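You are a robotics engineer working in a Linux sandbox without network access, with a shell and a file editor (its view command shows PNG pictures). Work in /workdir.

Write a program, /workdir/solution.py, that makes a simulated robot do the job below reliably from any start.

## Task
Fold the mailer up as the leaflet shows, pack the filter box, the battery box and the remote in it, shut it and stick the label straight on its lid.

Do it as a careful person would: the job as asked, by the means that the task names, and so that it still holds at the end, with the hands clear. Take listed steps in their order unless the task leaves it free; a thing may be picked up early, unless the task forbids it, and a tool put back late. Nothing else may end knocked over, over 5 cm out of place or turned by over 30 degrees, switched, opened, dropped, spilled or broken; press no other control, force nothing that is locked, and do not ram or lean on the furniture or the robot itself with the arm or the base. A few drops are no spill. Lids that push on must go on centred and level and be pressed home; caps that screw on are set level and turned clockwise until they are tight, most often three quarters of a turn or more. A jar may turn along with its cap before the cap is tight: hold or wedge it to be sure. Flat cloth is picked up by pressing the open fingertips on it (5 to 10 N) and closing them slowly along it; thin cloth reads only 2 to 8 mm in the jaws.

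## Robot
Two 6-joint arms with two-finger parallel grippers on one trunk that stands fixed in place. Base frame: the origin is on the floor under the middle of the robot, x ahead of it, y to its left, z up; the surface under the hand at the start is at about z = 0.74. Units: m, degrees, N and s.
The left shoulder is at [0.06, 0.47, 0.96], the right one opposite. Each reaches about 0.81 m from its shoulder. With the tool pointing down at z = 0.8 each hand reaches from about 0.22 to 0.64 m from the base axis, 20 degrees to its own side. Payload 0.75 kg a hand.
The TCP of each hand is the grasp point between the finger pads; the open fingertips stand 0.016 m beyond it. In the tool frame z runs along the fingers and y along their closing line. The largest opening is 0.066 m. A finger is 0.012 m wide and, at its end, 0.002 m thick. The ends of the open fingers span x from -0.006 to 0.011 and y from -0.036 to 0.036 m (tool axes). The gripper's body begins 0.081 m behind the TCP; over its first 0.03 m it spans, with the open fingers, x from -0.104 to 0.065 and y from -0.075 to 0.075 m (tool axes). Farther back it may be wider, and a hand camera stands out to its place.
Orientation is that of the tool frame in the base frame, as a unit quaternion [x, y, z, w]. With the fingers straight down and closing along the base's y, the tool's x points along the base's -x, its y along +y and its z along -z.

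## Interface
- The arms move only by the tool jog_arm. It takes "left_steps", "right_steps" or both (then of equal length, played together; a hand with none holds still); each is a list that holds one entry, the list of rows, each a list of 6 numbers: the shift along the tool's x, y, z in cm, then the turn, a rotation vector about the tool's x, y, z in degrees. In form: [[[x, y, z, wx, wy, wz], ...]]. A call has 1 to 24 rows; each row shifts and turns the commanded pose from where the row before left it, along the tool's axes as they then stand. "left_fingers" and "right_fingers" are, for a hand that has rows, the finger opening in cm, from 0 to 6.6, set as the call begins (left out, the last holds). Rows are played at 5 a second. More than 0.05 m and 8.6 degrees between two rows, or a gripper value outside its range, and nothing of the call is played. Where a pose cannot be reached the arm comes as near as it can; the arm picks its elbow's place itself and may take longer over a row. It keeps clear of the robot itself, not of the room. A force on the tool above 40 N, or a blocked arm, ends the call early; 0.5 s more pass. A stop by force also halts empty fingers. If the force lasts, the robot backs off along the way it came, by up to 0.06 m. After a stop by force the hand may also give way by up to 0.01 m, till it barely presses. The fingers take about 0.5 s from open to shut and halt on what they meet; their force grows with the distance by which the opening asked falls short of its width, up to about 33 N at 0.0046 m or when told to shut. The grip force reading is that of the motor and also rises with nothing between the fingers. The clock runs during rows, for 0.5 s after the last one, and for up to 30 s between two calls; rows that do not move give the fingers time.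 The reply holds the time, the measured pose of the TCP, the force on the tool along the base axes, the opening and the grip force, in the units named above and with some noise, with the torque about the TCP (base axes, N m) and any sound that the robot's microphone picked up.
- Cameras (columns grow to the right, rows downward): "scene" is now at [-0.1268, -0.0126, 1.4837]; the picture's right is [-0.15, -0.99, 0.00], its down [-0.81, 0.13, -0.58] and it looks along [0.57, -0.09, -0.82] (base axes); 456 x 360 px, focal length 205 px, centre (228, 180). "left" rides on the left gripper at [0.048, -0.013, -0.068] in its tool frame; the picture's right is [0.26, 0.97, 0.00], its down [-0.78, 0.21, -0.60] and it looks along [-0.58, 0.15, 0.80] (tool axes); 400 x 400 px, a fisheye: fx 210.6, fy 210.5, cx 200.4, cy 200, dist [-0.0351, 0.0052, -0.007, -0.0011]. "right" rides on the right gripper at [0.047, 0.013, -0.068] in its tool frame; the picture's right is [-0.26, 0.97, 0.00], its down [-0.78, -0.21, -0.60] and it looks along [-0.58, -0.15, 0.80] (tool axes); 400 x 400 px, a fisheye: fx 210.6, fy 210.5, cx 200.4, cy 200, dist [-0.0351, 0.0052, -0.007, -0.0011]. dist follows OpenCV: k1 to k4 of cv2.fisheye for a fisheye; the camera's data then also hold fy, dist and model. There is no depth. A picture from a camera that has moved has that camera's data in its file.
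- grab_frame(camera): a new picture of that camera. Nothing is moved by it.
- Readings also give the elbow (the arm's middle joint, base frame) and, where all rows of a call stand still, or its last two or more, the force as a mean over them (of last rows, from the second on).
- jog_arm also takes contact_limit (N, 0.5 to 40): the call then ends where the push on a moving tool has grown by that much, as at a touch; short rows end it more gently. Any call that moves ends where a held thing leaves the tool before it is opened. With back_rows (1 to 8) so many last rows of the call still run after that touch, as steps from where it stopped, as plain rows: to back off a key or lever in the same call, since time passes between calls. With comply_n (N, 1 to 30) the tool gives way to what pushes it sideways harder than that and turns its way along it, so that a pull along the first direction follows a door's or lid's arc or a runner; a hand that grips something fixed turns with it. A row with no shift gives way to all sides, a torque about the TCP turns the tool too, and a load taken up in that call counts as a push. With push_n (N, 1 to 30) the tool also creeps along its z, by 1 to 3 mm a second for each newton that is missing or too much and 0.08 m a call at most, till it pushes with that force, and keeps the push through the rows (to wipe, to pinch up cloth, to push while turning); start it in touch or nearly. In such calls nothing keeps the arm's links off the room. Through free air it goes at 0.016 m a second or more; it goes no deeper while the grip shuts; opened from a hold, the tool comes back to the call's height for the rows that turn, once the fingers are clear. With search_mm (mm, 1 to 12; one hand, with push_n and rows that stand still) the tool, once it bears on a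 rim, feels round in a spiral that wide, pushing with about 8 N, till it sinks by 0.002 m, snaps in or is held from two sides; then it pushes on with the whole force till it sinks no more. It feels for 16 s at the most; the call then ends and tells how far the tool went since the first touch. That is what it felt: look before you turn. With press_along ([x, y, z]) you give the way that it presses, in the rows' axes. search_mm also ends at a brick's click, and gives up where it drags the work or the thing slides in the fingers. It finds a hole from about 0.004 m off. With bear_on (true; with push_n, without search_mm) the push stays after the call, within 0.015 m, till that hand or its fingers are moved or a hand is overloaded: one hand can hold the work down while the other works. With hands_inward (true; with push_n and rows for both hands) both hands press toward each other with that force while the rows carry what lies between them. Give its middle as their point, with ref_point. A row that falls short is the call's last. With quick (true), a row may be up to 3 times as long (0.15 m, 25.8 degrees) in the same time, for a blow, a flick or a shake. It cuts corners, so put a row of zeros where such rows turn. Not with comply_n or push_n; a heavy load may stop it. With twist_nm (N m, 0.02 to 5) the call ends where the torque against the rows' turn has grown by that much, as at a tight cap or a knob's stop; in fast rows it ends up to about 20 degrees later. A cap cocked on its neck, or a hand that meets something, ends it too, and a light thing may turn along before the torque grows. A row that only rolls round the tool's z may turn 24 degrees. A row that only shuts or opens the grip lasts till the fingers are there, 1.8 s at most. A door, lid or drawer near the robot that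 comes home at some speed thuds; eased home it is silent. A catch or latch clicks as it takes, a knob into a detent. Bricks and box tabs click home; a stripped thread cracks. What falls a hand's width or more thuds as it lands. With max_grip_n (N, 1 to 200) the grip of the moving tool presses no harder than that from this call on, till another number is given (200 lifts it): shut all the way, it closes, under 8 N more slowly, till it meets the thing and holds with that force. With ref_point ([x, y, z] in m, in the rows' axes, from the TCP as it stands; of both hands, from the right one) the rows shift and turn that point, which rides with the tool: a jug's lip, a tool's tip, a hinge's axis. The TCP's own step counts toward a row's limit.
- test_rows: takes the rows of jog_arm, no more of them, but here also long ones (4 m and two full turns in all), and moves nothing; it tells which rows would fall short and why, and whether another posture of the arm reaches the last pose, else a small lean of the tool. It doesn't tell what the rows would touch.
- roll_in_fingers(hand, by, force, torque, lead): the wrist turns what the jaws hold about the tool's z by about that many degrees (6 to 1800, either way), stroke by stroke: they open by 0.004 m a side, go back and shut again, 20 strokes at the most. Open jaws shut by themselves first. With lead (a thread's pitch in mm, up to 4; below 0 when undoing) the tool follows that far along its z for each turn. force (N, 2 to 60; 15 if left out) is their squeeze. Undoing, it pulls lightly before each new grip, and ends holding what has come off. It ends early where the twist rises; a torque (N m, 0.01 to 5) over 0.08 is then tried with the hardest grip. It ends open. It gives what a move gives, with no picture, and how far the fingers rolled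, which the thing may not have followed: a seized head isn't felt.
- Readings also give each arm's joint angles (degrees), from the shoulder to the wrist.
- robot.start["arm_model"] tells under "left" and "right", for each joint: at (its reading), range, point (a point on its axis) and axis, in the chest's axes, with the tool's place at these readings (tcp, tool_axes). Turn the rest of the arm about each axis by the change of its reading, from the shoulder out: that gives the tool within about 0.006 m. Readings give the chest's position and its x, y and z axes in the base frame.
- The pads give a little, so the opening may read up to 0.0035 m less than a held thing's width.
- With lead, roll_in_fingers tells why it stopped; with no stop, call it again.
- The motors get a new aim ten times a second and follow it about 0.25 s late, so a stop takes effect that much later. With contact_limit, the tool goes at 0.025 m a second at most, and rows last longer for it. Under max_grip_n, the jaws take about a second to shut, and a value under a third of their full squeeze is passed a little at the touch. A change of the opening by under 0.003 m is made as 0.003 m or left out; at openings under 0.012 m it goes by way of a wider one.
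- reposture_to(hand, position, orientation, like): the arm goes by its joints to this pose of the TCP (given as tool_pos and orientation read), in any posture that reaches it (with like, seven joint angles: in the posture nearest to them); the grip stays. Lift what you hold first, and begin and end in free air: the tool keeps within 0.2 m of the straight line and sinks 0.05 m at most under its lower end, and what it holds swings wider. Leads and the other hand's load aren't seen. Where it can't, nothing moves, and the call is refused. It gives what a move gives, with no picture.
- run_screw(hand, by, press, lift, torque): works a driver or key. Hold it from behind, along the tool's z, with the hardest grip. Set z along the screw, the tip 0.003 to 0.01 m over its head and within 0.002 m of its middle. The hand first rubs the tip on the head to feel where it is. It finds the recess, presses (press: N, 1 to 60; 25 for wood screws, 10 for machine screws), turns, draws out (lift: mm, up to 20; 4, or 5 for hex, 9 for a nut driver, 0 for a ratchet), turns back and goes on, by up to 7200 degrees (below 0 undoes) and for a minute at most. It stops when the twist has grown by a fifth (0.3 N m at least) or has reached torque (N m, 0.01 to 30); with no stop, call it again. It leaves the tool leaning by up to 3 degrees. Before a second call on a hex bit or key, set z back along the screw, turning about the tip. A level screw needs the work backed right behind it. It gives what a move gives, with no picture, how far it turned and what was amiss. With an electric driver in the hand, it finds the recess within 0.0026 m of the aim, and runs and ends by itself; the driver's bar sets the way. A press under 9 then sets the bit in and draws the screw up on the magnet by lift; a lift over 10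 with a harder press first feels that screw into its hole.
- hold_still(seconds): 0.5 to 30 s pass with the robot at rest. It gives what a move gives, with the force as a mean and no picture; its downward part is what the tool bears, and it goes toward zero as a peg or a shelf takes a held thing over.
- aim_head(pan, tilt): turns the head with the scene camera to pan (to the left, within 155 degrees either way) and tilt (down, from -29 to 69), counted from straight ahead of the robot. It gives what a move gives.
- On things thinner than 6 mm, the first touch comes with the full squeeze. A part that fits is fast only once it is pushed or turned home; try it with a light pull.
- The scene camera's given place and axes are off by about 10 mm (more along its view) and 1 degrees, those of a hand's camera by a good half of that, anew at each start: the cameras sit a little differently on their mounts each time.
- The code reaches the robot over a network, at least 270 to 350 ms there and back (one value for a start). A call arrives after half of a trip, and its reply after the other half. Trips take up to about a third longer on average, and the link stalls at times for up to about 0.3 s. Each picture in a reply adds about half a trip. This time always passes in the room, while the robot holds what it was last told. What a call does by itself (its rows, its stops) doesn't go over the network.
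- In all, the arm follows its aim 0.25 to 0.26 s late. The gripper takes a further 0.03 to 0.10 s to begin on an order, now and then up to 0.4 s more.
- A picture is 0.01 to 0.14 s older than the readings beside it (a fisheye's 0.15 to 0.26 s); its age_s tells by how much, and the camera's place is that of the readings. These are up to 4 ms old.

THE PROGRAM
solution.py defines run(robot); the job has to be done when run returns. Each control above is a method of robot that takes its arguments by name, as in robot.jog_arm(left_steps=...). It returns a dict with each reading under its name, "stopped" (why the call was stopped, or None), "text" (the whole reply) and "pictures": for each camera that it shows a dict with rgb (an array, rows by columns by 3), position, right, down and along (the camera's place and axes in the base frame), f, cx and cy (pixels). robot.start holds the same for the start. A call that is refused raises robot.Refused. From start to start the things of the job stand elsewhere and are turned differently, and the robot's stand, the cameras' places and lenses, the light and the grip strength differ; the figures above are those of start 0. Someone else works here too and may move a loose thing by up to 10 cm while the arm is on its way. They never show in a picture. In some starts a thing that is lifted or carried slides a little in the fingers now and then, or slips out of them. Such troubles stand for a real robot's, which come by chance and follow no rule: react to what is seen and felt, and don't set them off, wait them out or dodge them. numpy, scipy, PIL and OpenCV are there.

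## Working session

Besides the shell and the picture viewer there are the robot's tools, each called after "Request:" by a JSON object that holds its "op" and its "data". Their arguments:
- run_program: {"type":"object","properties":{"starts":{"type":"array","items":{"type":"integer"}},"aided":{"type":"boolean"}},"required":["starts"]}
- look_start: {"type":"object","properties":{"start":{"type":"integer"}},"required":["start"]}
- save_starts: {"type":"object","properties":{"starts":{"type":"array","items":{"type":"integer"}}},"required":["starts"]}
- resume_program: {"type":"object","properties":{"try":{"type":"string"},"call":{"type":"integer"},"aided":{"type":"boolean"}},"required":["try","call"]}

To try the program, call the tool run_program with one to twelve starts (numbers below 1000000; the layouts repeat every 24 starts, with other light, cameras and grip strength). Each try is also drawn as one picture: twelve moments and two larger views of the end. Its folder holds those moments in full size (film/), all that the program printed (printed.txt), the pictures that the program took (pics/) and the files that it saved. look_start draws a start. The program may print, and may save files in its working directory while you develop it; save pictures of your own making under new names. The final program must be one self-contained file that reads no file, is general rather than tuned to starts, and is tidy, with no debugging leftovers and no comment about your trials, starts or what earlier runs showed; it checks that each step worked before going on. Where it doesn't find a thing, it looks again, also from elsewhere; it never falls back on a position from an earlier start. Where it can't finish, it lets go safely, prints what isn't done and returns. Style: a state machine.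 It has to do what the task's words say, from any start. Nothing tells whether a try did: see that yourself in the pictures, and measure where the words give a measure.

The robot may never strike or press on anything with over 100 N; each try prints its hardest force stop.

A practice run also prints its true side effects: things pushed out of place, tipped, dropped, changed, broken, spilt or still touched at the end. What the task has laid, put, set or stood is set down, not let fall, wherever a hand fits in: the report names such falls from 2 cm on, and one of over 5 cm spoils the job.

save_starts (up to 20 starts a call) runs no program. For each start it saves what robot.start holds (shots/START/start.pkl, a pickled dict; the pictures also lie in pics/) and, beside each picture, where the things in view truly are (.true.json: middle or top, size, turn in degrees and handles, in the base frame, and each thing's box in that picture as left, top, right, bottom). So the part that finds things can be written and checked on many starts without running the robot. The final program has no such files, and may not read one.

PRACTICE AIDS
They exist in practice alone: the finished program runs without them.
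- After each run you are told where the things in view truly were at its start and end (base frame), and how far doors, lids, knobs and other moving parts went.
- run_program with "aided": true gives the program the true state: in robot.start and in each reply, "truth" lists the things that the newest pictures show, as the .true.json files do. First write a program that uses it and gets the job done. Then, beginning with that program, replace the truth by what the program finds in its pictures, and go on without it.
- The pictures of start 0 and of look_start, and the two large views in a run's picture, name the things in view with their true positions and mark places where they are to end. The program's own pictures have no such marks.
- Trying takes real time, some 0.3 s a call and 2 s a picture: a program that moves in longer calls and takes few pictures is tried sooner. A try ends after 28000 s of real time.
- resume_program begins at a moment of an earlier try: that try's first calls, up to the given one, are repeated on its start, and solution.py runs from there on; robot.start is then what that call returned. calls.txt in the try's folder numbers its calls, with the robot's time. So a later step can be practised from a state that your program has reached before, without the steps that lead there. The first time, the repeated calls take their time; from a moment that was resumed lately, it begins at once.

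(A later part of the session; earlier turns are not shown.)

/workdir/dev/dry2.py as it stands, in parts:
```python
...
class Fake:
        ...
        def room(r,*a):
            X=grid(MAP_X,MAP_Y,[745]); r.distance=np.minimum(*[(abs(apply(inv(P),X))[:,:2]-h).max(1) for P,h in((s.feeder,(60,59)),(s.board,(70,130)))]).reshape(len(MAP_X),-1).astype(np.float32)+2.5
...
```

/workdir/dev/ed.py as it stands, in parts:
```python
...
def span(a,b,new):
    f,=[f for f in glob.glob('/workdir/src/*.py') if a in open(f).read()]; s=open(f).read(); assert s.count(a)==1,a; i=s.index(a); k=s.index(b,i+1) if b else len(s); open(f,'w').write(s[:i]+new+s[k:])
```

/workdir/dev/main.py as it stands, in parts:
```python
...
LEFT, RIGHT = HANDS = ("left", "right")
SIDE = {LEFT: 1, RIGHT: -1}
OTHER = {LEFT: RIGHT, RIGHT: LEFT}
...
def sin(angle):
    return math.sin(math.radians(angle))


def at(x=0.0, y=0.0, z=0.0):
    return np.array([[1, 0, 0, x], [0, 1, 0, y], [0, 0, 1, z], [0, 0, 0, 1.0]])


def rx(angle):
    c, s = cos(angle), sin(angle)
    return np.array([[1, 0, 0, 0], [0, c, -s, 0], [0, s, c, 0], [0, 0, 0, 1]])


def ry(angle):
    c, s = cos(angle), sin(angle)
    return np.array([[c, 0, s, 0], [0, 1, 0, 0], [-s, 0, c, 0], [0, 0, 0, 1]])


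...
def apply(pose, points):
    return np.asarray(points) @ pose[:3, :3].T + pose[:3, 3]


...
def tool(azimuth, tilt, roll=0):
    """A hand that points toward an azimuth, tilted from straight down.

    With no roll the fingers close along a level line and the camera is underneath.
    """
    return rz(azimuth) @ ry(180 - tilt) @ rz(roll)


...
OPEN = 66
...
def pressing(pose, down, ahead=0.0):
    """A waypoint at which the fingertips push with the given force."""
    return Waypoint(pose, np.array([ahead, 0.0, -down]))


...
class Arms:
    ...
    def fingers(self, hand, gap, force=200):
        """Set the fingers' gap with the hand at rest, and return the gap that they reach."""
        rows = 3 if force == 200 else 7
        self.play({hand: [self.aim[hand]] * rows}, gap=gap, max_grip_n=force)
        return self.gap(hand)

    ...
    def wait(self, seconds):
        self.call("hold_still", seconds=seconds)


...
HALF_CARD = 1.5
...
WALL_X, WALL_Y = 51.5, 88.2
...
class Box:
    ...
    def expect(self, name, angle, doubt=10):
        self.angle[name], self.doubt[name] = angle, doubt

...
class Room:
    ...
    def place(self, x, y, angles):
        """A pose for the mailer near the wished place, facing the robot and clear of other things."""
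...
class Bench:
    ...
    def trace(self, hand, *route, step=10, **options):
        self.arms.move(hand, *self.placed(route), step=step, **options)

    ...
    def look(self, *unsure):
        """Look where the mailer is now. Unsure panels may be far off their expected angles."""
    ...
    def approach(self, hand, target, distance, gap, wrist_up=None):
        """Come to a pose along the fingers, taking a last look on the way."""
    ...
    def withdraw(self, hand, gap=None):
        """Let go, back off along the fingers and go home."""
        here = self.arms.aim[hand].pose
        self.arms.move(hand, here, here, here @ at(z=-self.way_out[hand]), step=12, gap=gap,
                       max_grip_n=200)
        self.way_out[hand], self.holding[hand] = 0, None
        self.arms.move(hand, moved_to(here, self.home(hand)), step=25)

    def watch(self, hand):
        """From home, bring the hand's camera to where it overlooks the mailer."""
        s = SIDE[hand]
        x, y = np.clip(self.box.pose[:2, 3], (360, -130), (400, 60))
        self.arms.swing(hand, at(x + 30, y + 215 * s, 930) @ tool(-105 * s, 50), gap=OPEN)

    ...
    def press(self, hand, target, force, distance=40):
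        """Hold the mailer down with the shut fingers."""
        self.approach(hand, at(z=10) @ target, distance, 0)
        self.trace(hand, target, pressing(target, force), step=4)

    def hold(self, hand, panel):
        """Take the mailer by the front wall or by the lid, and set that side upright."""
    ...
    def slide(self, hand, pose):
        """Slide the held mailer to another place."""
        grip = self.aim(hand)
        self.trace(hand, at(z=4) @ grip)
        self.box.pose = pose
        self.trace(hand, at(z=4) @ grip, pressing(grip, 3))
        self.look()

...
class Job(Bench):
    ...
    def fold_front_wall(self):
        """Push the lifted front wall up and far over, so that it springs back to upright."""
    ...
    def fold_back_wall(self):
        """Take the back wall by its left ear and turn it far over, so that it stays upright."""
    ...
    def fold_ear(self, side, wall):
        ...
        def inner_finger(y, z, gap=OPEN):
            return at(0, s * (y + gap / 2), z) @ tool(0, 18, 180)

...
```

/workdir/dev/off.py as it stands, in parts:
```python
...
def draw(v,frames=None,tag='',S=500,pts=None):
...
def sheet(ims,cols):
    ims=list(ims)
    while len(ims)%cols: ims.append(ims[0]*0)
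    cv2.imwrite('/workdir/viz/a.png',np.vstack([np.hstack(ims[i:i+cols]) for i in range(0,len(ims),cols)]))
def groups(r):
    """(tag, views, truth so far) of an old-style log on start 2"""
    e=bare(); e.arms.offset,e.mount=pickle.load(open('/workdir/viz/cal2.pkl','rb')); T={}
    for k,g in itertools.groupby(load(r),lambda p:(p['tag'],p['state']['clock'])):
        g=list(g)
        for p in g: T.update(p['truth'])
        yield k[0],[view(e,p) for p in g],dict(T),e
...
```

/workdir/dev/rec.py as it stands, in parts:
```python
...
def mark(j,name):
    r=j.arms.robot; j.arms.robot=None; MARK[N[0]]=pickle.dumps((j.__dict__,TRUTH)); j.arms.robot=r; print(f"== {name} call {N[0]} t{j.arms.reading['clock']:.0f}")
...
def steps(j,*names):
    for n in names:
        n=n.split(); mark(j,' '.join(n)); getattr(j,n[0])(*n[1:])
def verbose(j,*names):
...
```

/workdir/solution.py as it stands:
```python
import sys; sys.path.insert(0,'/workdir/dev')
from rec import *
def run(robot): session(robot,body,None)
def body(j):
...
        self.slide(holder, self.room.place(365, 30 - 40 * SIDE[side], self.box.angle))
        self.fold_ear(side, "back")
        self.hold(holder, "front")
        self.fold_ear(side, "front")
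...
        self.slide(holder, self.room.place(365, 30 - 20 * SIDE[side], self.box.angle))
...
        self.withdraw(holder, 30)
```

View /workdir/viz/a.png

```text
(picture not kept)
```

```bash
cd /workdir
dev/ed <<'E'
span('''    def fold_front_wall(self):''','''    def fold_back_wall(self):''','''    def fold_front_wall(self):
        """Push the lifted front wall up and far over, so that it springs back to upright."""
        presser = at(15, 45, 2.5) @ tool(-90, 45, -90)

        def pushing(angle):
            radius, height = (61.5, 16) if angle < 78 else (45.5, 0)
            contact = apply(at(-WALL_X, -30) @ ry(angle), (-radius, 0, -HALF_CARD))
            return at(*contact) @ rx(8) @ tool(0, 12, 90) @ at(0, OPEN / 2, height)

        self.press(LEFT, presser, 20, 60)
        start = self.box.angle["front"]
        self.approach(RIGHT, at(-6) @ pushing(start), 60, OPEN)
        self.trace(RIGHT, *[pressing(pushing(angle), 0, 3 * sin(angle + 30))
                            for angle in np.arange(start, 136, 6)], step=5)
        self.trace(RIGHT, pressing(pushing(143), 3), pressing(pushing(152), 14), step=5)
        self.arms.wait(8)
        self.trace(RIGHT, *map(pushing, range(140, 69, -10)))
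        for hand in HANDS:
            self.withdraw(hand)
            self.watch(hand)
        self.box.expect("front", 84)
        for side in SIDE:
            self.box.expect(f"{side} front ear", -6)
        self.look("front")

''')
sub('''        self.arms.fingers(side, 0)
        self.arms.wait(1)
''','''        self.arms.fingers(side, 0)
        self.arms.wait(1)
        for grip in (8, 14, 22):
            if self.arms.clicks > clicks:
                break
            high, low = (inner_finger(85 - 8, z, 16) for z in (32, 8))
            self.trace(side, low, low, high, gap=16, max_grip_n=200)
            self.arms.fingers(side, 0, grip)
            self.trace(side, pressing(high, 10), pressing(low, 10), step=3)
            self.arms.fingers(side, 0)
''')
E
dev/mr <<'E'
steps(j,'calibrate','square_blank','lift_front_wall','fold_front_wall','fold_back_wall')
verbose(j,'roll_side'); self=j
for side in HANDS:
    holder=OTHER[side]
    mark(j,'ears '+side)
    self.hold(holder, "lid" if side == LEFT else "front")
    self.slide(holder, self.room.place(365, 30 - 40 * SIDE[side], self.box.angle))
    self.fold_ear(side, "back")
    self.hold(holder, "front")
    self.fold_ear(side, "front")
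    steps(j,'raise_side '+side)
    self.slide(holder, self.room.place(365, 30 - 20 * SIDE[side], self.box.angle))
    steps(j,'roll_side '+side)
    self.withdraw(holder, 30)
E
time python dev/dry2.py 'range(0,24)' | cut -c1-170
```

```text
fold_front_wall:1215/press:1070/call:239 l-table -1 rail @8 x24
roll_side:1312/call:239 hands 7 l.rail/cam @0 x24
roll_side:1317/call:239 hands 6 l.rail/cam @0 x24
calibrate:1136/watch:1062/call:239 r-elbow -13  @2 [2]
fold_front_wall:1224/withdraw:1053/call:239 l-table 2 rail @8 [6, 8, 13, 17, 18]
fold_back_wall:1246 l-turned -5 [  22.   12.  116. -117.  -65.  168.] @8 x7
fold_back_wall:1247 l-turned -4 [  22.   18.  110. -120.  -67.  168.] @6 [6, 8, 13, 17]
fold_back_wall:1249 l-turned -8 [  37.   52.   78. -106.  -51.  168.] @8 x10
fold_back_wall:1250/pinch:1065/fingers:355 l-turned -8 [  37.   52.   78. -106.  -51.  168.] @8 x10
fold_back_wall:1251 l-turned -7 [  38.   52.   79. -107.  -48.  168.] @8 [6, 8, 13, 17]
raise_side:1294/call:239 l-sing 0  @8 [8]
raise_side:1297/withdraw:1053/call:239 l-sing 0  @8 [8]
fold_back_wall:1252 l-turned -3 [  32.   47.   84. -125.  -50.  168.] @18 [9, 18]
square_blank:1169/call:239 r-feeder 2 rail @14 [11, 14]
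square_blank:1171/call:239 r-feeder 2 rail @11 [11]
square_blank:1169/call:239 r-sing 0  @12 [12]
fold_back_wall:1249/call:239 l-items 2 f+ @18 [12, 18, 21]
square_blank:1166/call:239 r-feeder 2 rail @14 [14]
fold_ear:1270/sweep:1121/approach:1048/call:239 l-items 3 cam @21 [18, 21]
fold_ear:1270/sweep:1122/call:239 l-items 2 cam @21 [21]
real	1m6.680s
user	1m6.499s
sys	0m0.241s
```

Request:
{"op": "run_program", "data": {"starts": [2,5,8,21], "aided": true}}

```text
start 2: the program ran to its end; ended at 605 s after 318 calls; force stops 1, the hardest at 40 N; side effects: spares mailer front is still touched; spares mailer left side is still touched; spares mailer left inner is still touched; picture: runs/064_start2/film.png
truly, at the start (base frame, m): mailer middle [0.347, 0.01, 0.741], turned -69.0 degrees; filter box middle [0.444, 0.343, 0.756], turned 108.0 degrees; mailer inside top [0.351, 0.011, 0.743], turned -69.0 degrees; battery box middle [0.368, 0.319, 0.756], turned 115.0 degrees; remote middle [0.518, 0.367, 0.756], turned 102.0 degrees; label middle [0.389, -0.322, 0.815], turned -76.0 degrees; order board middle [0.449, 0.345, 0.744], turned 108.0 degrees; mailer left lid wing middle [0.465, 0.162, 0.741], turned to 0.0 degrees (shut 90.0, open 0.0); mailer left back ear middle [0.385, 0.139, 0.741], turned to 0.0 degrees (shut 90.0, open 0.0); mailer front wall middle [0.27, -0.02, 0.741], turned to 0.0 degrees (shut 90.0, open 0.0); mailer left inner wall middle [0.28, 0.186, 0.741], turned to -0.0 degrees (shut 90.0, open 0.0); mailer left front ear middle [0.233, 0.081, 0.741], turned to -0.0 degrees (shut 90.0, open 0.0); mailer left wall top middle [0.292, 0.154, 0.741], turned to -0.0 degrees (shut 90.0, open 0.0); mailer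 right front ear middle [0.309, -0.12, 0.741], turned to -0.0 degrees (shut 90.0, open 0.0); mailer left outer wall middle [0.304, 0.122, 0.741], turned to -0.0 degrees (shut 90.0, open 0.0); mailer right outer wall middle [0.39, -0.102, 0.741], turned to -0.0 degrees (shut 90.0, open 0.0)
truly, at the end (base frame, m): mailer middle [0.362, 0.008, 0.742], turned -91.0 degrees; filter box middle [0.444, 0.343, 0.756], turned 108.0 degrees; mailer inside top [0.366, 0.008, 0.743], turned -91.0 degrees; battery box middle [0.368, 0.319, 0.756], turned 115.0 degrees; label middle [0.389, -0.322, 0.815], turned -76.0 degrees; mailer left inner wall middle [0.362, 0.09, 0.777], turned to 116.7 degrees (shut 90.0, open 0.0); mailer left outer wall middle [0.362, 0.096, 0.773], turned to 90.3 degrees (shut 90.0, open 0.0); mailer left wall top middle [0.362, 0.093, 0.806], turned to 63.0 degrees (shut 90.0, open 0.0); mailer left front ear middle [0.334, 0.093, 0.771], turned to 89.8 degrees (shut 90.0, open 0.0); mailer left back ear middle [0.397, 0.092, 0.775], turned to 89.8 degrees (shut 90.0, open 0.0); mailer front wall middle [0.311, 0.008, 0.773], turned to 91.3 degrees (shut 90.0, open 0.0); mailer right front ear middle [0.309, -0.099, 0.772], turned to -1.1 degrees (shut 90.0, open 0.0); mailer right outer wall middle [0.36, -0.112, 0.742], turned to 0.6 degrees (shut 90.0, open 0.0); mailer left lid wing middle [0.432, 0.107, 0.853], turned to 0.7 degrees (shut 90.0, open 0.0); mailer back wall middle [0.418, 0.007, 0.773], turned to 80.2 degrees (shut 90.0, open 0.0); mailer right back ear middle [0.417, -0.1, 0.771], turned to -1.1 degrees (shut 90.0, open 0.0)
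truly, parts that move: mailer left lid wing turns from 90 (shut) to 0 (open) degrees: 0 at the start, 0 to 0.8 on the way, 0.7 at the end; mailer left back ear turns from 90 (shut) to 0 (open) degrees: 0 at the start, -23.9 to 172 on the way, 89.8 at the end; mailer front wall turns from 90 (shut) to 0 (open) degrees: 0 at the start, 0 to 139.4 on the way, 91.3 at the end; mailer left inner wall turns from 90 (shut) to 0 (open) degrees: -0 at the start, -0 to 119.9 on the way, 116.7 at the end; mailer left front ear turns from 90 (shut) to 0 (open) degrees: -0 at the start, -20.4 to 172 on the way, 89.8 at the end; mailer left wall top turns from 90 (shut) to 0 (open) degrees: -0 at the start, -0 to 74.7 on the way, 63 at the end; mailer right front ear turns from 90 (shut) to 0 (open) degrees: -0 at the start, -9.3 to -0 on the way, -1.1 at the end; mailer left outer wall turns from 90 (shut) to 0 (open) degrees: -0 at the start, -0 to 90.7 on the way, 90.3 at the end

start 5: the program ran to its end; ended at 643 s after 322 calls; force stops 0; side effects: spares mailer front is still touched; picture: runs/064_start5/film.png
truly, at the start (base frame, m): mailer middle [0.349, -0.001, 0.742], turned -90.0 degrees; filter box middle [0.467, 0.324, 0.756], turned -74.0 degrees; mailer inside top [0.353, -0.001, 0.743], turned -90.0 degrees; battery box middle [0.544, 0.345, 0.757], turned -68.0 degrees; remote middle [0.393, 0.303, 0.757], turned -81.0 degrees; label middle [0.306, -0.354, 0.815], turned -90.0 degrees; mailer right outer wall middle [0.348, -0.121, 0.742], turned to -0.0 degrees (shut 90.0, open 0.0); mailer back wall middle [0.432, -0.001, 0.741], turned to 0.0 degrees (shut 90.0, open 0.0); mailer right back ear middle [0.43, -0.109, 0.741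], turned to 0.0 degrees (shut 90.0, open 0.0); mailer front wall middle [0.266, 0.0, 0.742], turned to -0.0 degrees (shut 90.0, open 0.0); mailer right front ear middle [0.267, -0.108, 0.742], turned to -0.0 degrees (shut 90.0, open 0.0); mailer right wall top middle [0.348, -0.156, 0.742], turned to -0.0 degrees (shut 90.0, open 0.0); mailer right inner wall middle [0.348, -0.19, 0.742], turned to -0.0 degrees (shut 90.0, open 0.0); mailer left inner wall middle [0.349, 0.188, 0.741], turned to -0.0 degrees (shut 90.0, open 0.0); mailer left wall top middle [0.349, 0.154, 0.742], turned to -0.0 degrees (shut 90.0, open 0.0); mailer lid middle [0.513, -0.002, 0.741], turned to -0.0 degrees (shut 90.0, open 0.0)
truly, at the end (base frame, m): mailer middle [0.359, 0.015, 0.742], turned -89.0 degrees; filter box middle [0.467, 0.326, 0.756], turned -75.0 degrees; mailer inside top [0.363, 0.015, 0.743], turned -89.0 degrees; battery box middle [0.545, 0.346, 0.756], turned -68.0 degrees; remote middle [0.393, 0.306, 0.756], turned -81.0 degrees; label middle [0.306, -0.354, 0.815], turned -90.0 degrees; mailer front wall middle [0.308, 0.014, 0.773], turned to 91.1 degrees (shut 90.0, open 0.0); mailer right front ear middle [0.31, -0.094, 0.772], turned to -1.0 degrees (shut 90.0, open 0.0); mailer right outer wall middle [0.361, -0.105, 0.742], turned to 0.6 degrees (shut 90.0, open 0.0); mailer back wall middle [0.416, 0.016, 0.773], turned to 80.5 degrees (shut 90.0, open 0.0); mailer right back ear middle [0.418, -0.092, 0.771], turned to -1.2 degrees (shut 90.0, open 0.0); mailer left front ear middle [0.33, 0.099, 0.772], turned to 90.0 degrees (shut 90.0, open 0.0); mailer right wall top middle [0.362, -0.14, 0.742], turned to 1.2 degrees (shut 90.0, open 0.0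); mailer lid middle [0.429, 0.016, 0.853], turned to 0.7 degrees (shut 90.0, open 0.0); mailer right lid wing middle [0.43, -0.084, 0.853], turned to 1.2 degrees (shut 90.0, open 0.0); mailer left inner wall middle [0.358, 0.112, 0.806], turned to 69.4 degrees (shut 90.0, open 0.0)
truly, parts that move: mailer right outer wall turns from 90 (shut) to 0 (open) degrees: -0 at the start, -0 to 2.6 on the way, 0.6 at the end; mailer back wall turns from 90 (shut) to 0 (open) degrees: 0 at the start, 0 to 141.3 on the way, 80.5 at the end; mailer right back ear turns from 90 (shut) to 0 (open) degrees: 0 at the start, -1.3 to 0.4 on the way, -1.2 at the end; mailer front wall turns from 90 (shut) to 0 (open) degrees: -0 at the start, -0 to 140.8 on the way, 91.1 at the end; mailer right front ear turns from 90 (shut) to 0 (open) degrees: -0 at the start, -12.1 to -0 on the way, -1 at the end; mailer right wall top turns from 90 (shut) to 0 (open) degrees: -0 at the start, -0 to 1.3 on the way, 1.2 at the end; mailer right inner wall turns from 90 (shut) to 0 (open) degrees: -0 at the start, -0 to 1.3 on the way, 1.3 at the end; mailer left inner wall turns from 90 (shut) to 0 (open) degrees: -0 at the start, -0.2 to 116.3 on the way, 69.4 at the end

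start 8: the program ran to its end; ended at 605 s after 317 calls; force stops 1, the hardest at 40 N; side effects: spares mailer front is still touched; spares mailer left side is still touched; spares mailer left inner is still touched; picture: runs/064_start8/film.png
truly, at the start (base frame, m): mailer middle [0.35, -0.162, 0.741], turned -64.0 degrees; filter box middle [0.411, 0.181, 0.756], turned -105.0 degrees; mailer inside top [0.354, -0.161, 0.743], turned -64.0 degrees; battery box middle [0.488, 0.16, 0.756], turned -98.0 degrees; remote middle [0.337, 0.202, 0.756], turned -111.0 degrees; label middle [0.322, -0.478, 0.815], turned -81.0 degrees; order board middle [0.406, 0.183, 0.744], turned -105.0 degrees; mailer right outer wall middle [0.403, -0.27, 0.741], turned to -0.0 degrees (shut 90.0, open 0.0); mailer front wall middle [0.276, -0.199, 0.741], turned to 0.0 degrees (shut 90.0, open 0.0); mailer right front ear middle [0.324, -0.295, 0.741], turned to -0.0 degrees (shut 90.0, open 0.0); mailer back wall middle [0.425, -0.126, 0.741], turned to -0.0 degrees (shut 90.0, open 0.0); mailer right back ear middle [0.471, -0.223, 0.741], turned to 0.0 degrees (shut 90.0, open 0.0); mailer right wall top middle [0.418, -0.302, 0.741], turned to -0.0 degrees (shut 90.0, open 0.0); mailer left lid wing middle [0.454, 0.0, 0.741], turned to 0.0 degrees (shut 90.0, open 0.0); mailer left back ear middle [0.376, -0.03, 0.741], turned to 0.0 degrees (shut 90.0, open 0.0); mailer right inner wall middle [0.433, -0.332, 0.741], turned to -0.0 degrees (shut 90.0, open 0.0)
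truly, at the end (base frame, m): mailer middle [0.367, -0.05, 0.742], turned -89.0 degrees; filter box middle [0.411, 0.181, 0.756], turned -105.0 degrees; mailer inside top [0.371, -0.05, 0.743], turned -89.0 degrees; battery box middle [0.488, 0.16, 0.756], turned -98.0 degrees; remote middle [0.337, 0.202, 0.756], turned -111.0 degrees; label middle [0.322, -0.478, 0.815], turned -81.0 degrees; mailer left inner wall middle [0.366, 0.032, 0.777], turned to 120.4 degrees (shut 90.0, open 0.0); mailer left outer wall middle [0.366, 0.038, 0.773], turned to 90.4 degrees (shut 90.0, open 0.0); mailer left wall top middle [0.366, 0.035, 0.807], turned to 59.1 degrees (shut 90.0, open 0.0); mailer left front ear middle [0.337, 0.035, 0.771], turned to 89.9 degrees (shut 90.0, open 0.0); mailer left back ear middle [0.409, 0.035, 0.778], turned to 90.0 degrees (shut 90.0, open 0.0); mailer front wall middle [0.315, -0.05, 0.773], turned to 90.8 degrees (shut 90.0, open 0.0); mailer right front ear middle [0.316, -0.158, 0.772], turned to -1.2 degrees (shut 90.0, open 0.0); mailer right outer wall middle [0.368, -0.17, 0.742], turned to 0.6 degrees (shut 90.0, open 0.0); mailer back wall middle [0.431, -0.049, 0.771], turned to 66.0 degrees (shut 90.0, open 0.0); mailer left lid wing middle [0.463, 0.051, 0.845], turned to 0.0 degrees (shut 90.0, open 0.0)
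truly, parts that move: mailer right outer wall turns from 90 (shut) to 0 (open) degrees: -0 at the start, -0 to 2.6 on the way, 0.6 at the end; mailer front wall turns from 90 (shut) to 0 (open) degrees: 0 at the start, 0 to 139.1 on the way, 90.8 at the end; mailer right front ear turns from 90 (shut) to 0 (open) degrees: -0 at the start, -8.6 to -0 on the way, -1.2 at the end; mailer back wall turns from 90 (shut) to 0 (open) degrees: -0 at the start, -0 to 135.8 on the way, 66 at the end; mailer right back ear turns from 90 (shut) to 0 (open) degrees: 0 at the start, -1.4 to 0.6 on the way, -1.3 at the end; mailer right wall top turns from 90 (shut) to 0 (open) degrees: -0 at the start, -0 to 1.2 on the way, 1.2 at the end; mailer left lid wing turns from 90 (shut) to 0 (open) degrees: 0 at the start, 0 to 0 on the way, 0 at the end; mailer left back ear turns from 90 (shut) to 0 (open) degrees: 0 at the start, -34.4 to 172 on the way, 90 at the end

start 21: the program ran to its end; ended at 656 s after 323 calls; force stops 0; side effects: spares mailer front is still touched; picture: runs/064_start21/film.png
truly, at the start (base frame, m): mailer middle [0.301, -0.033, 0.741], turned -125.0 degrees; filter box middle [0.402, 0.295, 0.756], turned 59.0 degrees; mailer inside top [0.305, -0.035, 0.743], turned -125.0 degrees; battery box middle [0.334, 0.337, 0.756], turned 66.0 degrees; remote middle [0.468, 0.256, 0.756], turned 53.0 degrees; label middle [0.323, -0.404, 0.815], turned -125.0 degrees; mailer back wall middle [0.369, -0.081, 0.741], turned to -0.0 degrees (shut 90.0, open 0.0); mailer left back ear middle [0.43, 0.007, 0.741], turned to 0.0 degrees (shut 90.0, open 0.0); mailer lid middle [0.435, -0.128, 0.741], turned to -0.0 degrees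 (shut 90.0, open 0.0); mailer right back ear middle [0.305, -0.168, 0.741], turned to 0.0 degrees (shut 90.0, open 0.0); mailer left outer wall middle [0.371, 0.065, 0.741], turned to -0.0 degrees (shut 90.0, open 0.0); mailer right outer wall middle [0.232, -0.131, 0.741], turned to -0.0 degrees (shut 90.0, open 0.0); mailer left lid wing middle [0.493, -0.047, 0.741], turned to 0.0 degrees (shut 90.0, open 0.0); mailer front wall middle [0.234, 0.015, 0.741], turned to 0.0 degrees (shut 90.0, open 0.0); mailer right lid wing middle [0.377, -0.21, 0.741], turned to 0.0 degrees (shut 90.0, open 0.0); mailer left front ear middle [0.297, 0.102, 0.741], turned to -0.0 degrees (shut 90.0, open 0.0)
truly, at the end (base frame, m): mailer middle [0.365, 0.012, 0.742], turned -89.0 degrees; filter box middle [0.402, 0.295, 0.756], turned 59.0 degrees; mailer inside top [0.369, 0.012, 0.743], turned -89.0 degrees; battery box middle [0.334, 0.337, 0.756], turned 66.0 degrees; remote middle [0.462, 0.248, 0.756], turned 56.0 degrees; label middle [0.323, -0.404, 0.815], turned -125.0 degrees; mailer front wall middle [0.314, 0.011, 0.773], turned to 90.9 degrees (shut 90.0, open 0.0); mailer right front ear middle [0.316, -0.097, 0.772], turned to -1.0 degrees (shut 90.0, open 0.0); mailer right outer wall middle [0.367, -0.108, 0.742], turned to 0.7 degrees (shut 90.0, open 0.0); mailer back wall middle [0.422, 0.013, 0.773], turned to 79.5 degrees (shut 90.0, open 0.0); mailer right back ear middle [0.425, -0.095, 0.771], turned to -1.2 degrees (shut 90.0, open 0.0); mailer right wall top middle [0.368, -0.143, 0.743], turned to 1.2 degrees (shut 90.0, open 0.0); mailer left front ear middle [0.335, 0.096, 0.772], turned to 90.0 degrees (shut 90.0, open 0.0); mailer lid middle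 [0.438, 0.013, 0.853], turned to 0.2 degrees (shut 90.0, open 0.0); mailer right lid wing middle [0.439, -0.087, 0.852], turned to 1.2 degrees (shut 90.0, open 0.0); mailer left inner wall middle [0.363, 0.11, 0.808], turned to 72.1 degrees (shut 90.0, open 0.0)
truly, parts that move: mailer back wall turns from 90 (shut) to 0 (open) degrees: -0 at the start, -0 to 140.8 on the way, 79.5 at the end; mailer left back ear turns from 90 (shut) to 0 (open) degrees: 0 at the start, -23.5 to 172 on the way, 87.3 at the end; mailer lid turns from 90 (shut) to 0 (open) degrees: -0 at the start, -1.1 to 1.8 on the way, 0.2 at the end; mailer right back ear turns from 90 (shut) to 0 (open) degrees: 0 at the start, -1.3 to 0.7 on the way, -1.2 at the end; mailer left outer wall turns from 90 (shut) to 0 (open) degrees: -0 at the start, -0 to 90.4 on the way, 51.8 at the end; mailer right outer wall turns from 90 (shut) to 0 (open) degrees: -0 at the start, -0 to 2.6 on the way, 0.7 at the end; mailer left lid wing turns from 90 (shut) to 0 (open) degrees: 0 at the start, 0 to 0.8 on the way, 0.8 at the end; mailer front wall turns from 90 (shut) to 0 (open) degrees: 0 at the start, 0 to 138.8 on the way, 90.9 at the end
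```

```bash
cd /workdir; dev/o 200 5 | grep -v "approach\|roll_s:1317" | cut -c1-170; dev/o 8 2 | cut -c1-200;  dev/o 16 21 | cut -c1-170; dev/o 200 8 | grep -A9 "== fold_back" | cut -c1-170
```

```text
## 064_start5
== calibrate call 2 t2
== square_blank call 40 t98
20 square_blank (353,-7,-1) a98 e(4,-6,-1)
23 square_blank (389,-19,4) a97 e(5,-7,-1)
== lift_front_wall call 59 t150
32 lift_front_wall (391,-19,4) a94 e(4,-7,-1) front=20
== fold_front_wall call 86 t217
41 fold_front_wall (395,-18,6) a95 e(5,-7,-1) front=83 lfe=-14
== fold_back_wall call 114 t289
47 fold_back_wall/hold (396,-17,7) a97 e(5,-7,-0) front=91
50 fold_back_wall/slide (365,-5,2) a97 e(6,-6,-0)
53 fold_back_wall (370,6,-1) a94 e(5,-5,-1) front=83 back=82
== ears left call 154 t389
59 hold (370,5,-1) a98 e(5,-5,-1) back=90
62 slide (364,-10,-0) a98 e(5,-5,-1)
68 fold_ear (365,-12,1) a98 e(5,-6,-0) lbe=102[96]
74 hold (364,-14,-1) a97 e(5,-7,-0) front=91
80 fold_ear (365,-13,-2) a97 e(5,-6,-1) back=79 lfe=101
== raise_side left call 216 t500
86 raise_side (365,-14,-2) a94 e(6,-7,-1) tilt1 lbe=97[101] lo=62[51] lt=48 li=14[1]
89 slide (365,8,-0) a93 e(6,-6,-1) lo=51
== roll_side left call 238 t540
94  .roll_s:1312 l[ 1 71 65] d[ 0.6 -0.1 -0.2] g65.9 lo=90 lt=72 li=22 tilt 0
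   ! roll_side/trace/move/move_together/play stopped in row 2 (left hand): the held thing left the tool; the commanded pose is now the measured one
114  .roll_s:1318 l[ 1 85 10] d[ 0.6 0.4 -0.4] g8.1 tilt 0
116  .roll_s:1324 l[ 0 84 31] d[-0.4 -1.5 -1.1] g16.3 lfe=90 lt=61 li=108 tilt 0
118  .roll_s:1325 l[ 1 86 32] d[ 1. 0.7 -0.2] g8.1 lt=64 li=116 tilt 0
120  .roll_s:1326 l[ 3 85 12] d[2.6 0.5 4.3] g8.9 lt=66 li=114 tilt 0
122  .roll_s:1327 l[ 2 86 12] d[2.5 0.6 3.7] g8.1 tilt 0
124  .roll_s:1324 l[-1 84 29] d[-1.4 -0.7 -3.1] g16.3 lt=63 li=107 tilt 0
126  .roll_s:1325 l[-1 86 31] d[-0.7 1.1 -1.4] g8.5 lt=65 li=115 tilt 0
128  .roll_s:1326 l[ 2 85 20] d[ 2.5 0.2 12.4] g8.9 lt=66 li=113 tilt 0
130  .roll_s:1327 l[ 3 85 18] d[ 3.1 -0.2 10.4] g8.5 tilt 0
132  .roll_s:1324 l[-1 83 30] d[-0.9 -2. -1.8] g15.5 lt=63 li=107 tilt 0
134  .roll_s:1325 l[ 0 85 31] d[-0.3 0.4 -0.8] g8.1 lt=65 li=115 tilt 0
136  .roll_s:1326 l[ 3 83 27] d[ 3.5 -1.5 19.1] g8.5 tilt 0
138  .roll_s:1327 l[ 4 83 25] d[ 3.8 -1.8 17.4] g8.5 lt=67 li=112 tilt 0
EXC ['steps:43', 'roll_side:1330', 'require:111'] Trouble('the left wall did not click home')
141  (365,8,0) a96 e(6,-7,-1) lo=52 lt=44[48] li=69[7]
== end call 322 t641
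## 064_start2
130  .roll_s:1327 l[ 3 85 14] d[3.1 0.1 6.3] g8.4 li=116 tilt 0
132  .roll_s:1324 l[-1 83 29] d[-1.2 -1.7 -2.6] g15.7 lt=60 li=110 tilt 0
134  .roll_s:1325 l[ 0 85 31] d[-0.1 -0. -1.3] g8.1 lt=62 li=117 tilt 0
   ! roll_side/trace/move/move_together/play stops so far: 1, the hardest at 40 N stopped in row 14 (left hand): the force on the tool passed its limit at 40 N (the readings are from after the stop); 
136  .roll_s:1326 l[ 3 83 30] d[0. 0.1 0.1] g8.4 tilt 0
EXC ['steps:43', 'roll_side:1326', 'trace:1020', 'move:350', 'move_together:347', 'p:47', 'play:329', 'require:111'] Trouble('an arm was stopped: stopped in row 14 (left hand): the force on the tool p
139  (367,10,-2) a80 e(5,2,-1)
== end call 318 t602
## 064_start21
114  .roll_s:1318 l[ 1 87 9] d[ 1.3 1.6 -0.6] g8.3 back=79 lo=90 lt=61 li=119 tilt 0
116  .roll_s:1324 l[-2 84 29] d[-1.9 -0.8 -3.3] g16.5 lfe=90 lt=54 li=115 tilt 0
118  .roll_s:1325 l[-1 87 30] d[-1.2 2.1 -2.3] g8.5 lt=60 li=120 tilt 0
120  .roll_s:1326 l[ 2 87 11] d[1.8 1.7 2.8] g9.2 tilt 0
122  .roll_s:1327 l[ 2 87 9] d[1.8 1.8 1.4] g8.8 tilt 0
124  .roll_s:1324 l[-1 84 30] d[-1. -1.2 -2.4] g16.0 lt=55 li=114 tilt 0
126  .roll_s:1325 l[ 1 86 32] d[ 0.7 1.3 -0.3] g8.0 lt=59 li=121 tilt 0
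128  .roll_s:1326 l[ 4 85 16] d[3.6 0.3 7.6] g8.8 lt=61 li=119 tilt 0
130  .roll_s:1327 l[ 3 86 14] d[3.5 0.6 6.2] g8.0 tilt 0
132  .roll_s:1324 l[-1 85 30] d[-1.3 -0.3 -2.1] g16.0 lt=55 li=115 ro=2 tilt 2
134  .roll_s:1325 l[ 0 87 30] d[ 0.2 2. -2. ] g8.3 lt=59 li=120 tilt 1
136  .roll_s:1326 l[ 2 85 24] d[ 2.1 0.3 15.7] g8.3 lt=61 li=119 tilt 0
138  .roll_s:1327 l[ 3 85 23] d[ 3.1 -0.1 15.1] g8.3 tilt 0
EXC ['steps:43', 'roll_side:1330', 'require:111'] Trouble('the left wall did not click home')
141  (363,8,1) a98 e(-2,-4,-0) lo=52 lt=38[46] li=72[14]
== end call 323 t654
== fold_back_wall call 113 t281
44 fold_back_wall/hold/approach (404,-133,10) a97 e(-3,-5,-1)
47 fold_back_wall/hold (403,-134,10) a98 e(-3,-5,-1) front=91
50 fold_back_wall/slide (363,-122,15) a98 e(-2,-4,-1)
53 fold_back_wall (371,-127,19) a94 e(-3,-6,-1) front=82 back=76 lbe=-8
== ears left call 152 t372
56 hold/approach (371,-126,19) a91 e(-3,-5,-1)
59 hold (366,-129,18) a95 e(-3,-5,-1) back=89
62 slide (364,-123,0) a94 e(-2,-5,-1) lid=3
65 fold_ear/sweep/approach (364,-123,0) a98 e(-3,-5,-1)
```

```bash
cd /workdir
dev/o 200 8 | grep "back=\|==" | cut -c1-150; dev/o 200 21 | grep "back=\|lbe=\|!" | cut -c1-150;  dev/o 200 2 | grep "back=\|lbe=\|==" | cut -c1-150
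```

```text
== calibrate call 2 t2
== square_blank call 40 t95
== lift_front_wall call 58 t147
== fold_front_wall call 85 t211
== fold_back_wall call 113 t281
53 fold_back_wall (371,-127,19) a94 e(-3,-6,-1) front=82 back=76 lbe=-8
== ears left call 152 t372
59 hold (366,-129,18) a95 e(-3,-5,-1) back=89
71 hold/approach (362,-126,-2) a89 e(-3,-4,-1) back=77
80 fold_ear (362,-127,-3) a95 e(-3,-5,-1) back=74 lfe=101
== raise_side left call 214 t480
== roll_side left call 236 t518
94  .roll_s:1312 l[ 1 72 67] d[0.6 1.4 2. ] g65.9 back=72 lid=1 lo=87 lt=64 li=32 tilt 0
112  .roll_s:1317 l[ 4 84 16] d[ 4.4 -1. 6. ] g11.6 back=70 lfe=90 lo=90 lt=53 li=122 tilt 0
120  .roll_s:1326 l[ 0 87 9] d[-0.1 2.2 1.4] g10.8 back=68 lt=55 tilt 0
136  .roll_s:1326 l[ 4 84 28] d[ 4.1 -0.7 19.9] g8.6 back=66 tilt 0
141  (366,-56,-1) a89 e(-0,-6,-2) back=66
== end call 317 t603
53 fold_back_wall (358,-12,2) a93 e(-2,-2,-0) front=82 back=82 lbe=3
59 hold (357,-13,2) a93 e(-2,-3,-0) back=90
68 fold_ear (362,-15,0) a96 e(-2,-2,-1) lbe=102[98]
71 hold/approach (360,-16,-1) a92 e(-3,-2,-1) back=82
80 fold_ear (361,-15,-1) a97 e(-2,-3,-0) back=79 lfe=102
86 raise_side (361,-17,-2) a94 e(-2,-4,-1) tilt1 front=91[86] lbe=92[102] lo=60[46] lt=40[54] li=28[4]
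94  .roll_s:1312 l[ 2 67 69] d[ 2. -3.7 4.1] g66.0 back=77 lo=89 lt=55 li=36 tilt 0
98  .roll_s:1317 l[ 0 71 53] d[-0.1 -0.6 2.6] g60.0 lbe=96 lt=60 li=55 tilt 0
102  .roll_s:1317 l[ 0 73 36] d[ 0.1 -0.5 -0.5] g53.2 lbe=89 lt=61 li=71 tilt 0
   ! roll_side/trace/move/move_together/play stopped in row 2 (left hand): the held thing left the tool; the commanded pose is now the measured one
114  .roll_s:1318 l[ 1 87 9] d[ 1.3 1.6 -0.6] g8.3 back=79 lo=90 lt=61 li=119 tilt 0
== calibrate call 2 t2
== square_blank call 40 t94
== lift_front_wall call 59 t146
== fold_front_wall call 86 t209
== fold_back_wall call 114 t280
53 fold_back_wall (360,-0,4) a90 e(6,1,-0) front=82 back=81
== ears left call 154 t375
59 hold (358,-2,3) a91 e(5,1,0) back=89
68 fold_ear (362,-10,1) a92 e(5,1,-0) lbe=102[97]
71 hold/approach (361,-12,-1) a88 e(6,1,-0) back=81 lbe=102
80 fold_ear (363,-14,-1) a93 e(6,-1,-0) back=78 lfe=101
== raise_side left call 216 t480
86 raise_side (361,-14,-1) a86 e(6,1,-0) tilt1 lbe=97[103] lo=50 lt=46[51] li=17[1]
== roll_side left call 238 t517
98  .roll_s:1317 l[ 1 71 51] d[ 1.2 -0.6 0.6] g60.0 lbe=93 lt=70 li=44 tilt 0
100  .roll_s:1317 l[ 0 73 44] d[ 0.3 -0.5 0.6] g57.1 lbe=90 li=55 tilt 0
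128  .roll_s:1326 l[ 3 85 16] d[2.8 0.5 7.8] g9.0 back=80 lt=63 tilt 0
== end call 318 t602
```

```bash
cd /workdir; tail -12 runs/056_start2/out.txt | cut -c1-150; echo; head -20 runs/058_start2/out.txt | cut -c1-150; dev/py <<'E'
G=list(groups(56)); ims=[]
for i in (-3,-1,-2): ims+=[draw(v,None,G[i][0],330) for v in G[i][1]]
G=list(groups(58)); print([g[0] for g in G])
for i in (2,3,-1): ims+=[draw(v,None,G[i][0],330) for v in G[i][1]][-1:]
sheet(ims[:6],3)
E
```

```text
t943 [-13.5  27.   33.5] [ 2. -4. -5.] 0.0 11 z20 None None None 
      [[0.394, -0.322, 0.841], -72.0, 23, [0.815, 0.866]]
t946 [-14.1  26.8  47.6] [-0. -4. -9.] 0.0 12 z35 None None None 
      [[0.393, -0.321, 0.848], -71.0, 37, [0.815, 0.88]]
t948 [-14.   29.2 102.8] [ -1.   1. -10.] 0.0 13 up None None None 
      [[0.377, -0.317, 0.888], -81.0, 64, [0.841, 0.936]]
   turned off by 5
   turned off by 4
t960 [-14.2  31.2  73.4] [ -4. -12.   2.] 0.0 14 over None None None bw=91 rfe=90 rlw=103
      [[0.333, 0.008, 0.859], -96.0, 59, [0.825, 0.892]]
t963 [-15.1  34.6  77.4] [1. 5. 4.] 0.0 16 over None None None 
      [[0.336, 0.01, 0.866], -98.0, 41, [0.839, 0.893]]

1 s None None None bw=91 fw=89 liw=84 low=90 lwt=95 l=90 riw=97 rlw=103 row=90 rwt=82 tf=89
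   turned off by 4
t979 [-12.5  32.4   9.2] [-2.  0.  9.] 0.0 4 down None None None 
      [[0.356, 0.015, 0.815], -76.0, 3, [0.802, 0.828]]
t985 [-11.8  32.9   8.6] [-1.  2.  9.] 0.0 5 held None None None 
      [[0.356, 0.016, 0.815], -76.0, 3, [0.802, 0.828]]
t987 [-11.5  32.7   3.8] [-2. -7.  4.] 0.0081 6 open None None None 
      [[0.355, 0.016, 0.81], -76.0, 3, [0.802, 0.818]]
t989 [-14.4  30.9   4.7] [ 6. 18. -8.] 0.0081 7 d4 None None None 
      [[0.354, 0.016, 0.81], -76.0, 3, [0.802, 0.817]]
t991 [-17.3  31.    5.6] [ 5. 16. -7.] 0.0081 8 d8 None None None 
      [[0.354, 0.016, 0.809], -76.0, 3, [0.802, 0.816]]
t993 [-22.5  31.4   5.7] [ 5. 17. -8.] 0.0081 9 d12 None None None 
      [[0.353, 0.016, 0.808], -76.0, 3, [0.802, 0.813]]
t995 [-26.6  32.1   5.8] [ 4. 15. -7.] 0.0081 10 d16 None None None 
      [[0.353, 0.016, 0.806], -76.0, 3, [0.802, 0.81]]
t997 [-30.6  32.4   6.1] [ 5. 17. -8.] 0.0081 11 d20 None None None 
      [[0.353, 0.016, 0.805], -76.0, 3, [0.802, 0.807]]
t999 [-36.1  32.    4.6] [ 5. 18. -8.] 0.0081 12 d25 None None None 
      [[0.353, 0.016, 0.805], -76.0, 3, [0.802, 0.807]]
['', 's', 'down', 'held', 'open', 'd4', 'd8', 'd12', 'd16', 'd20', 'd25']
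```

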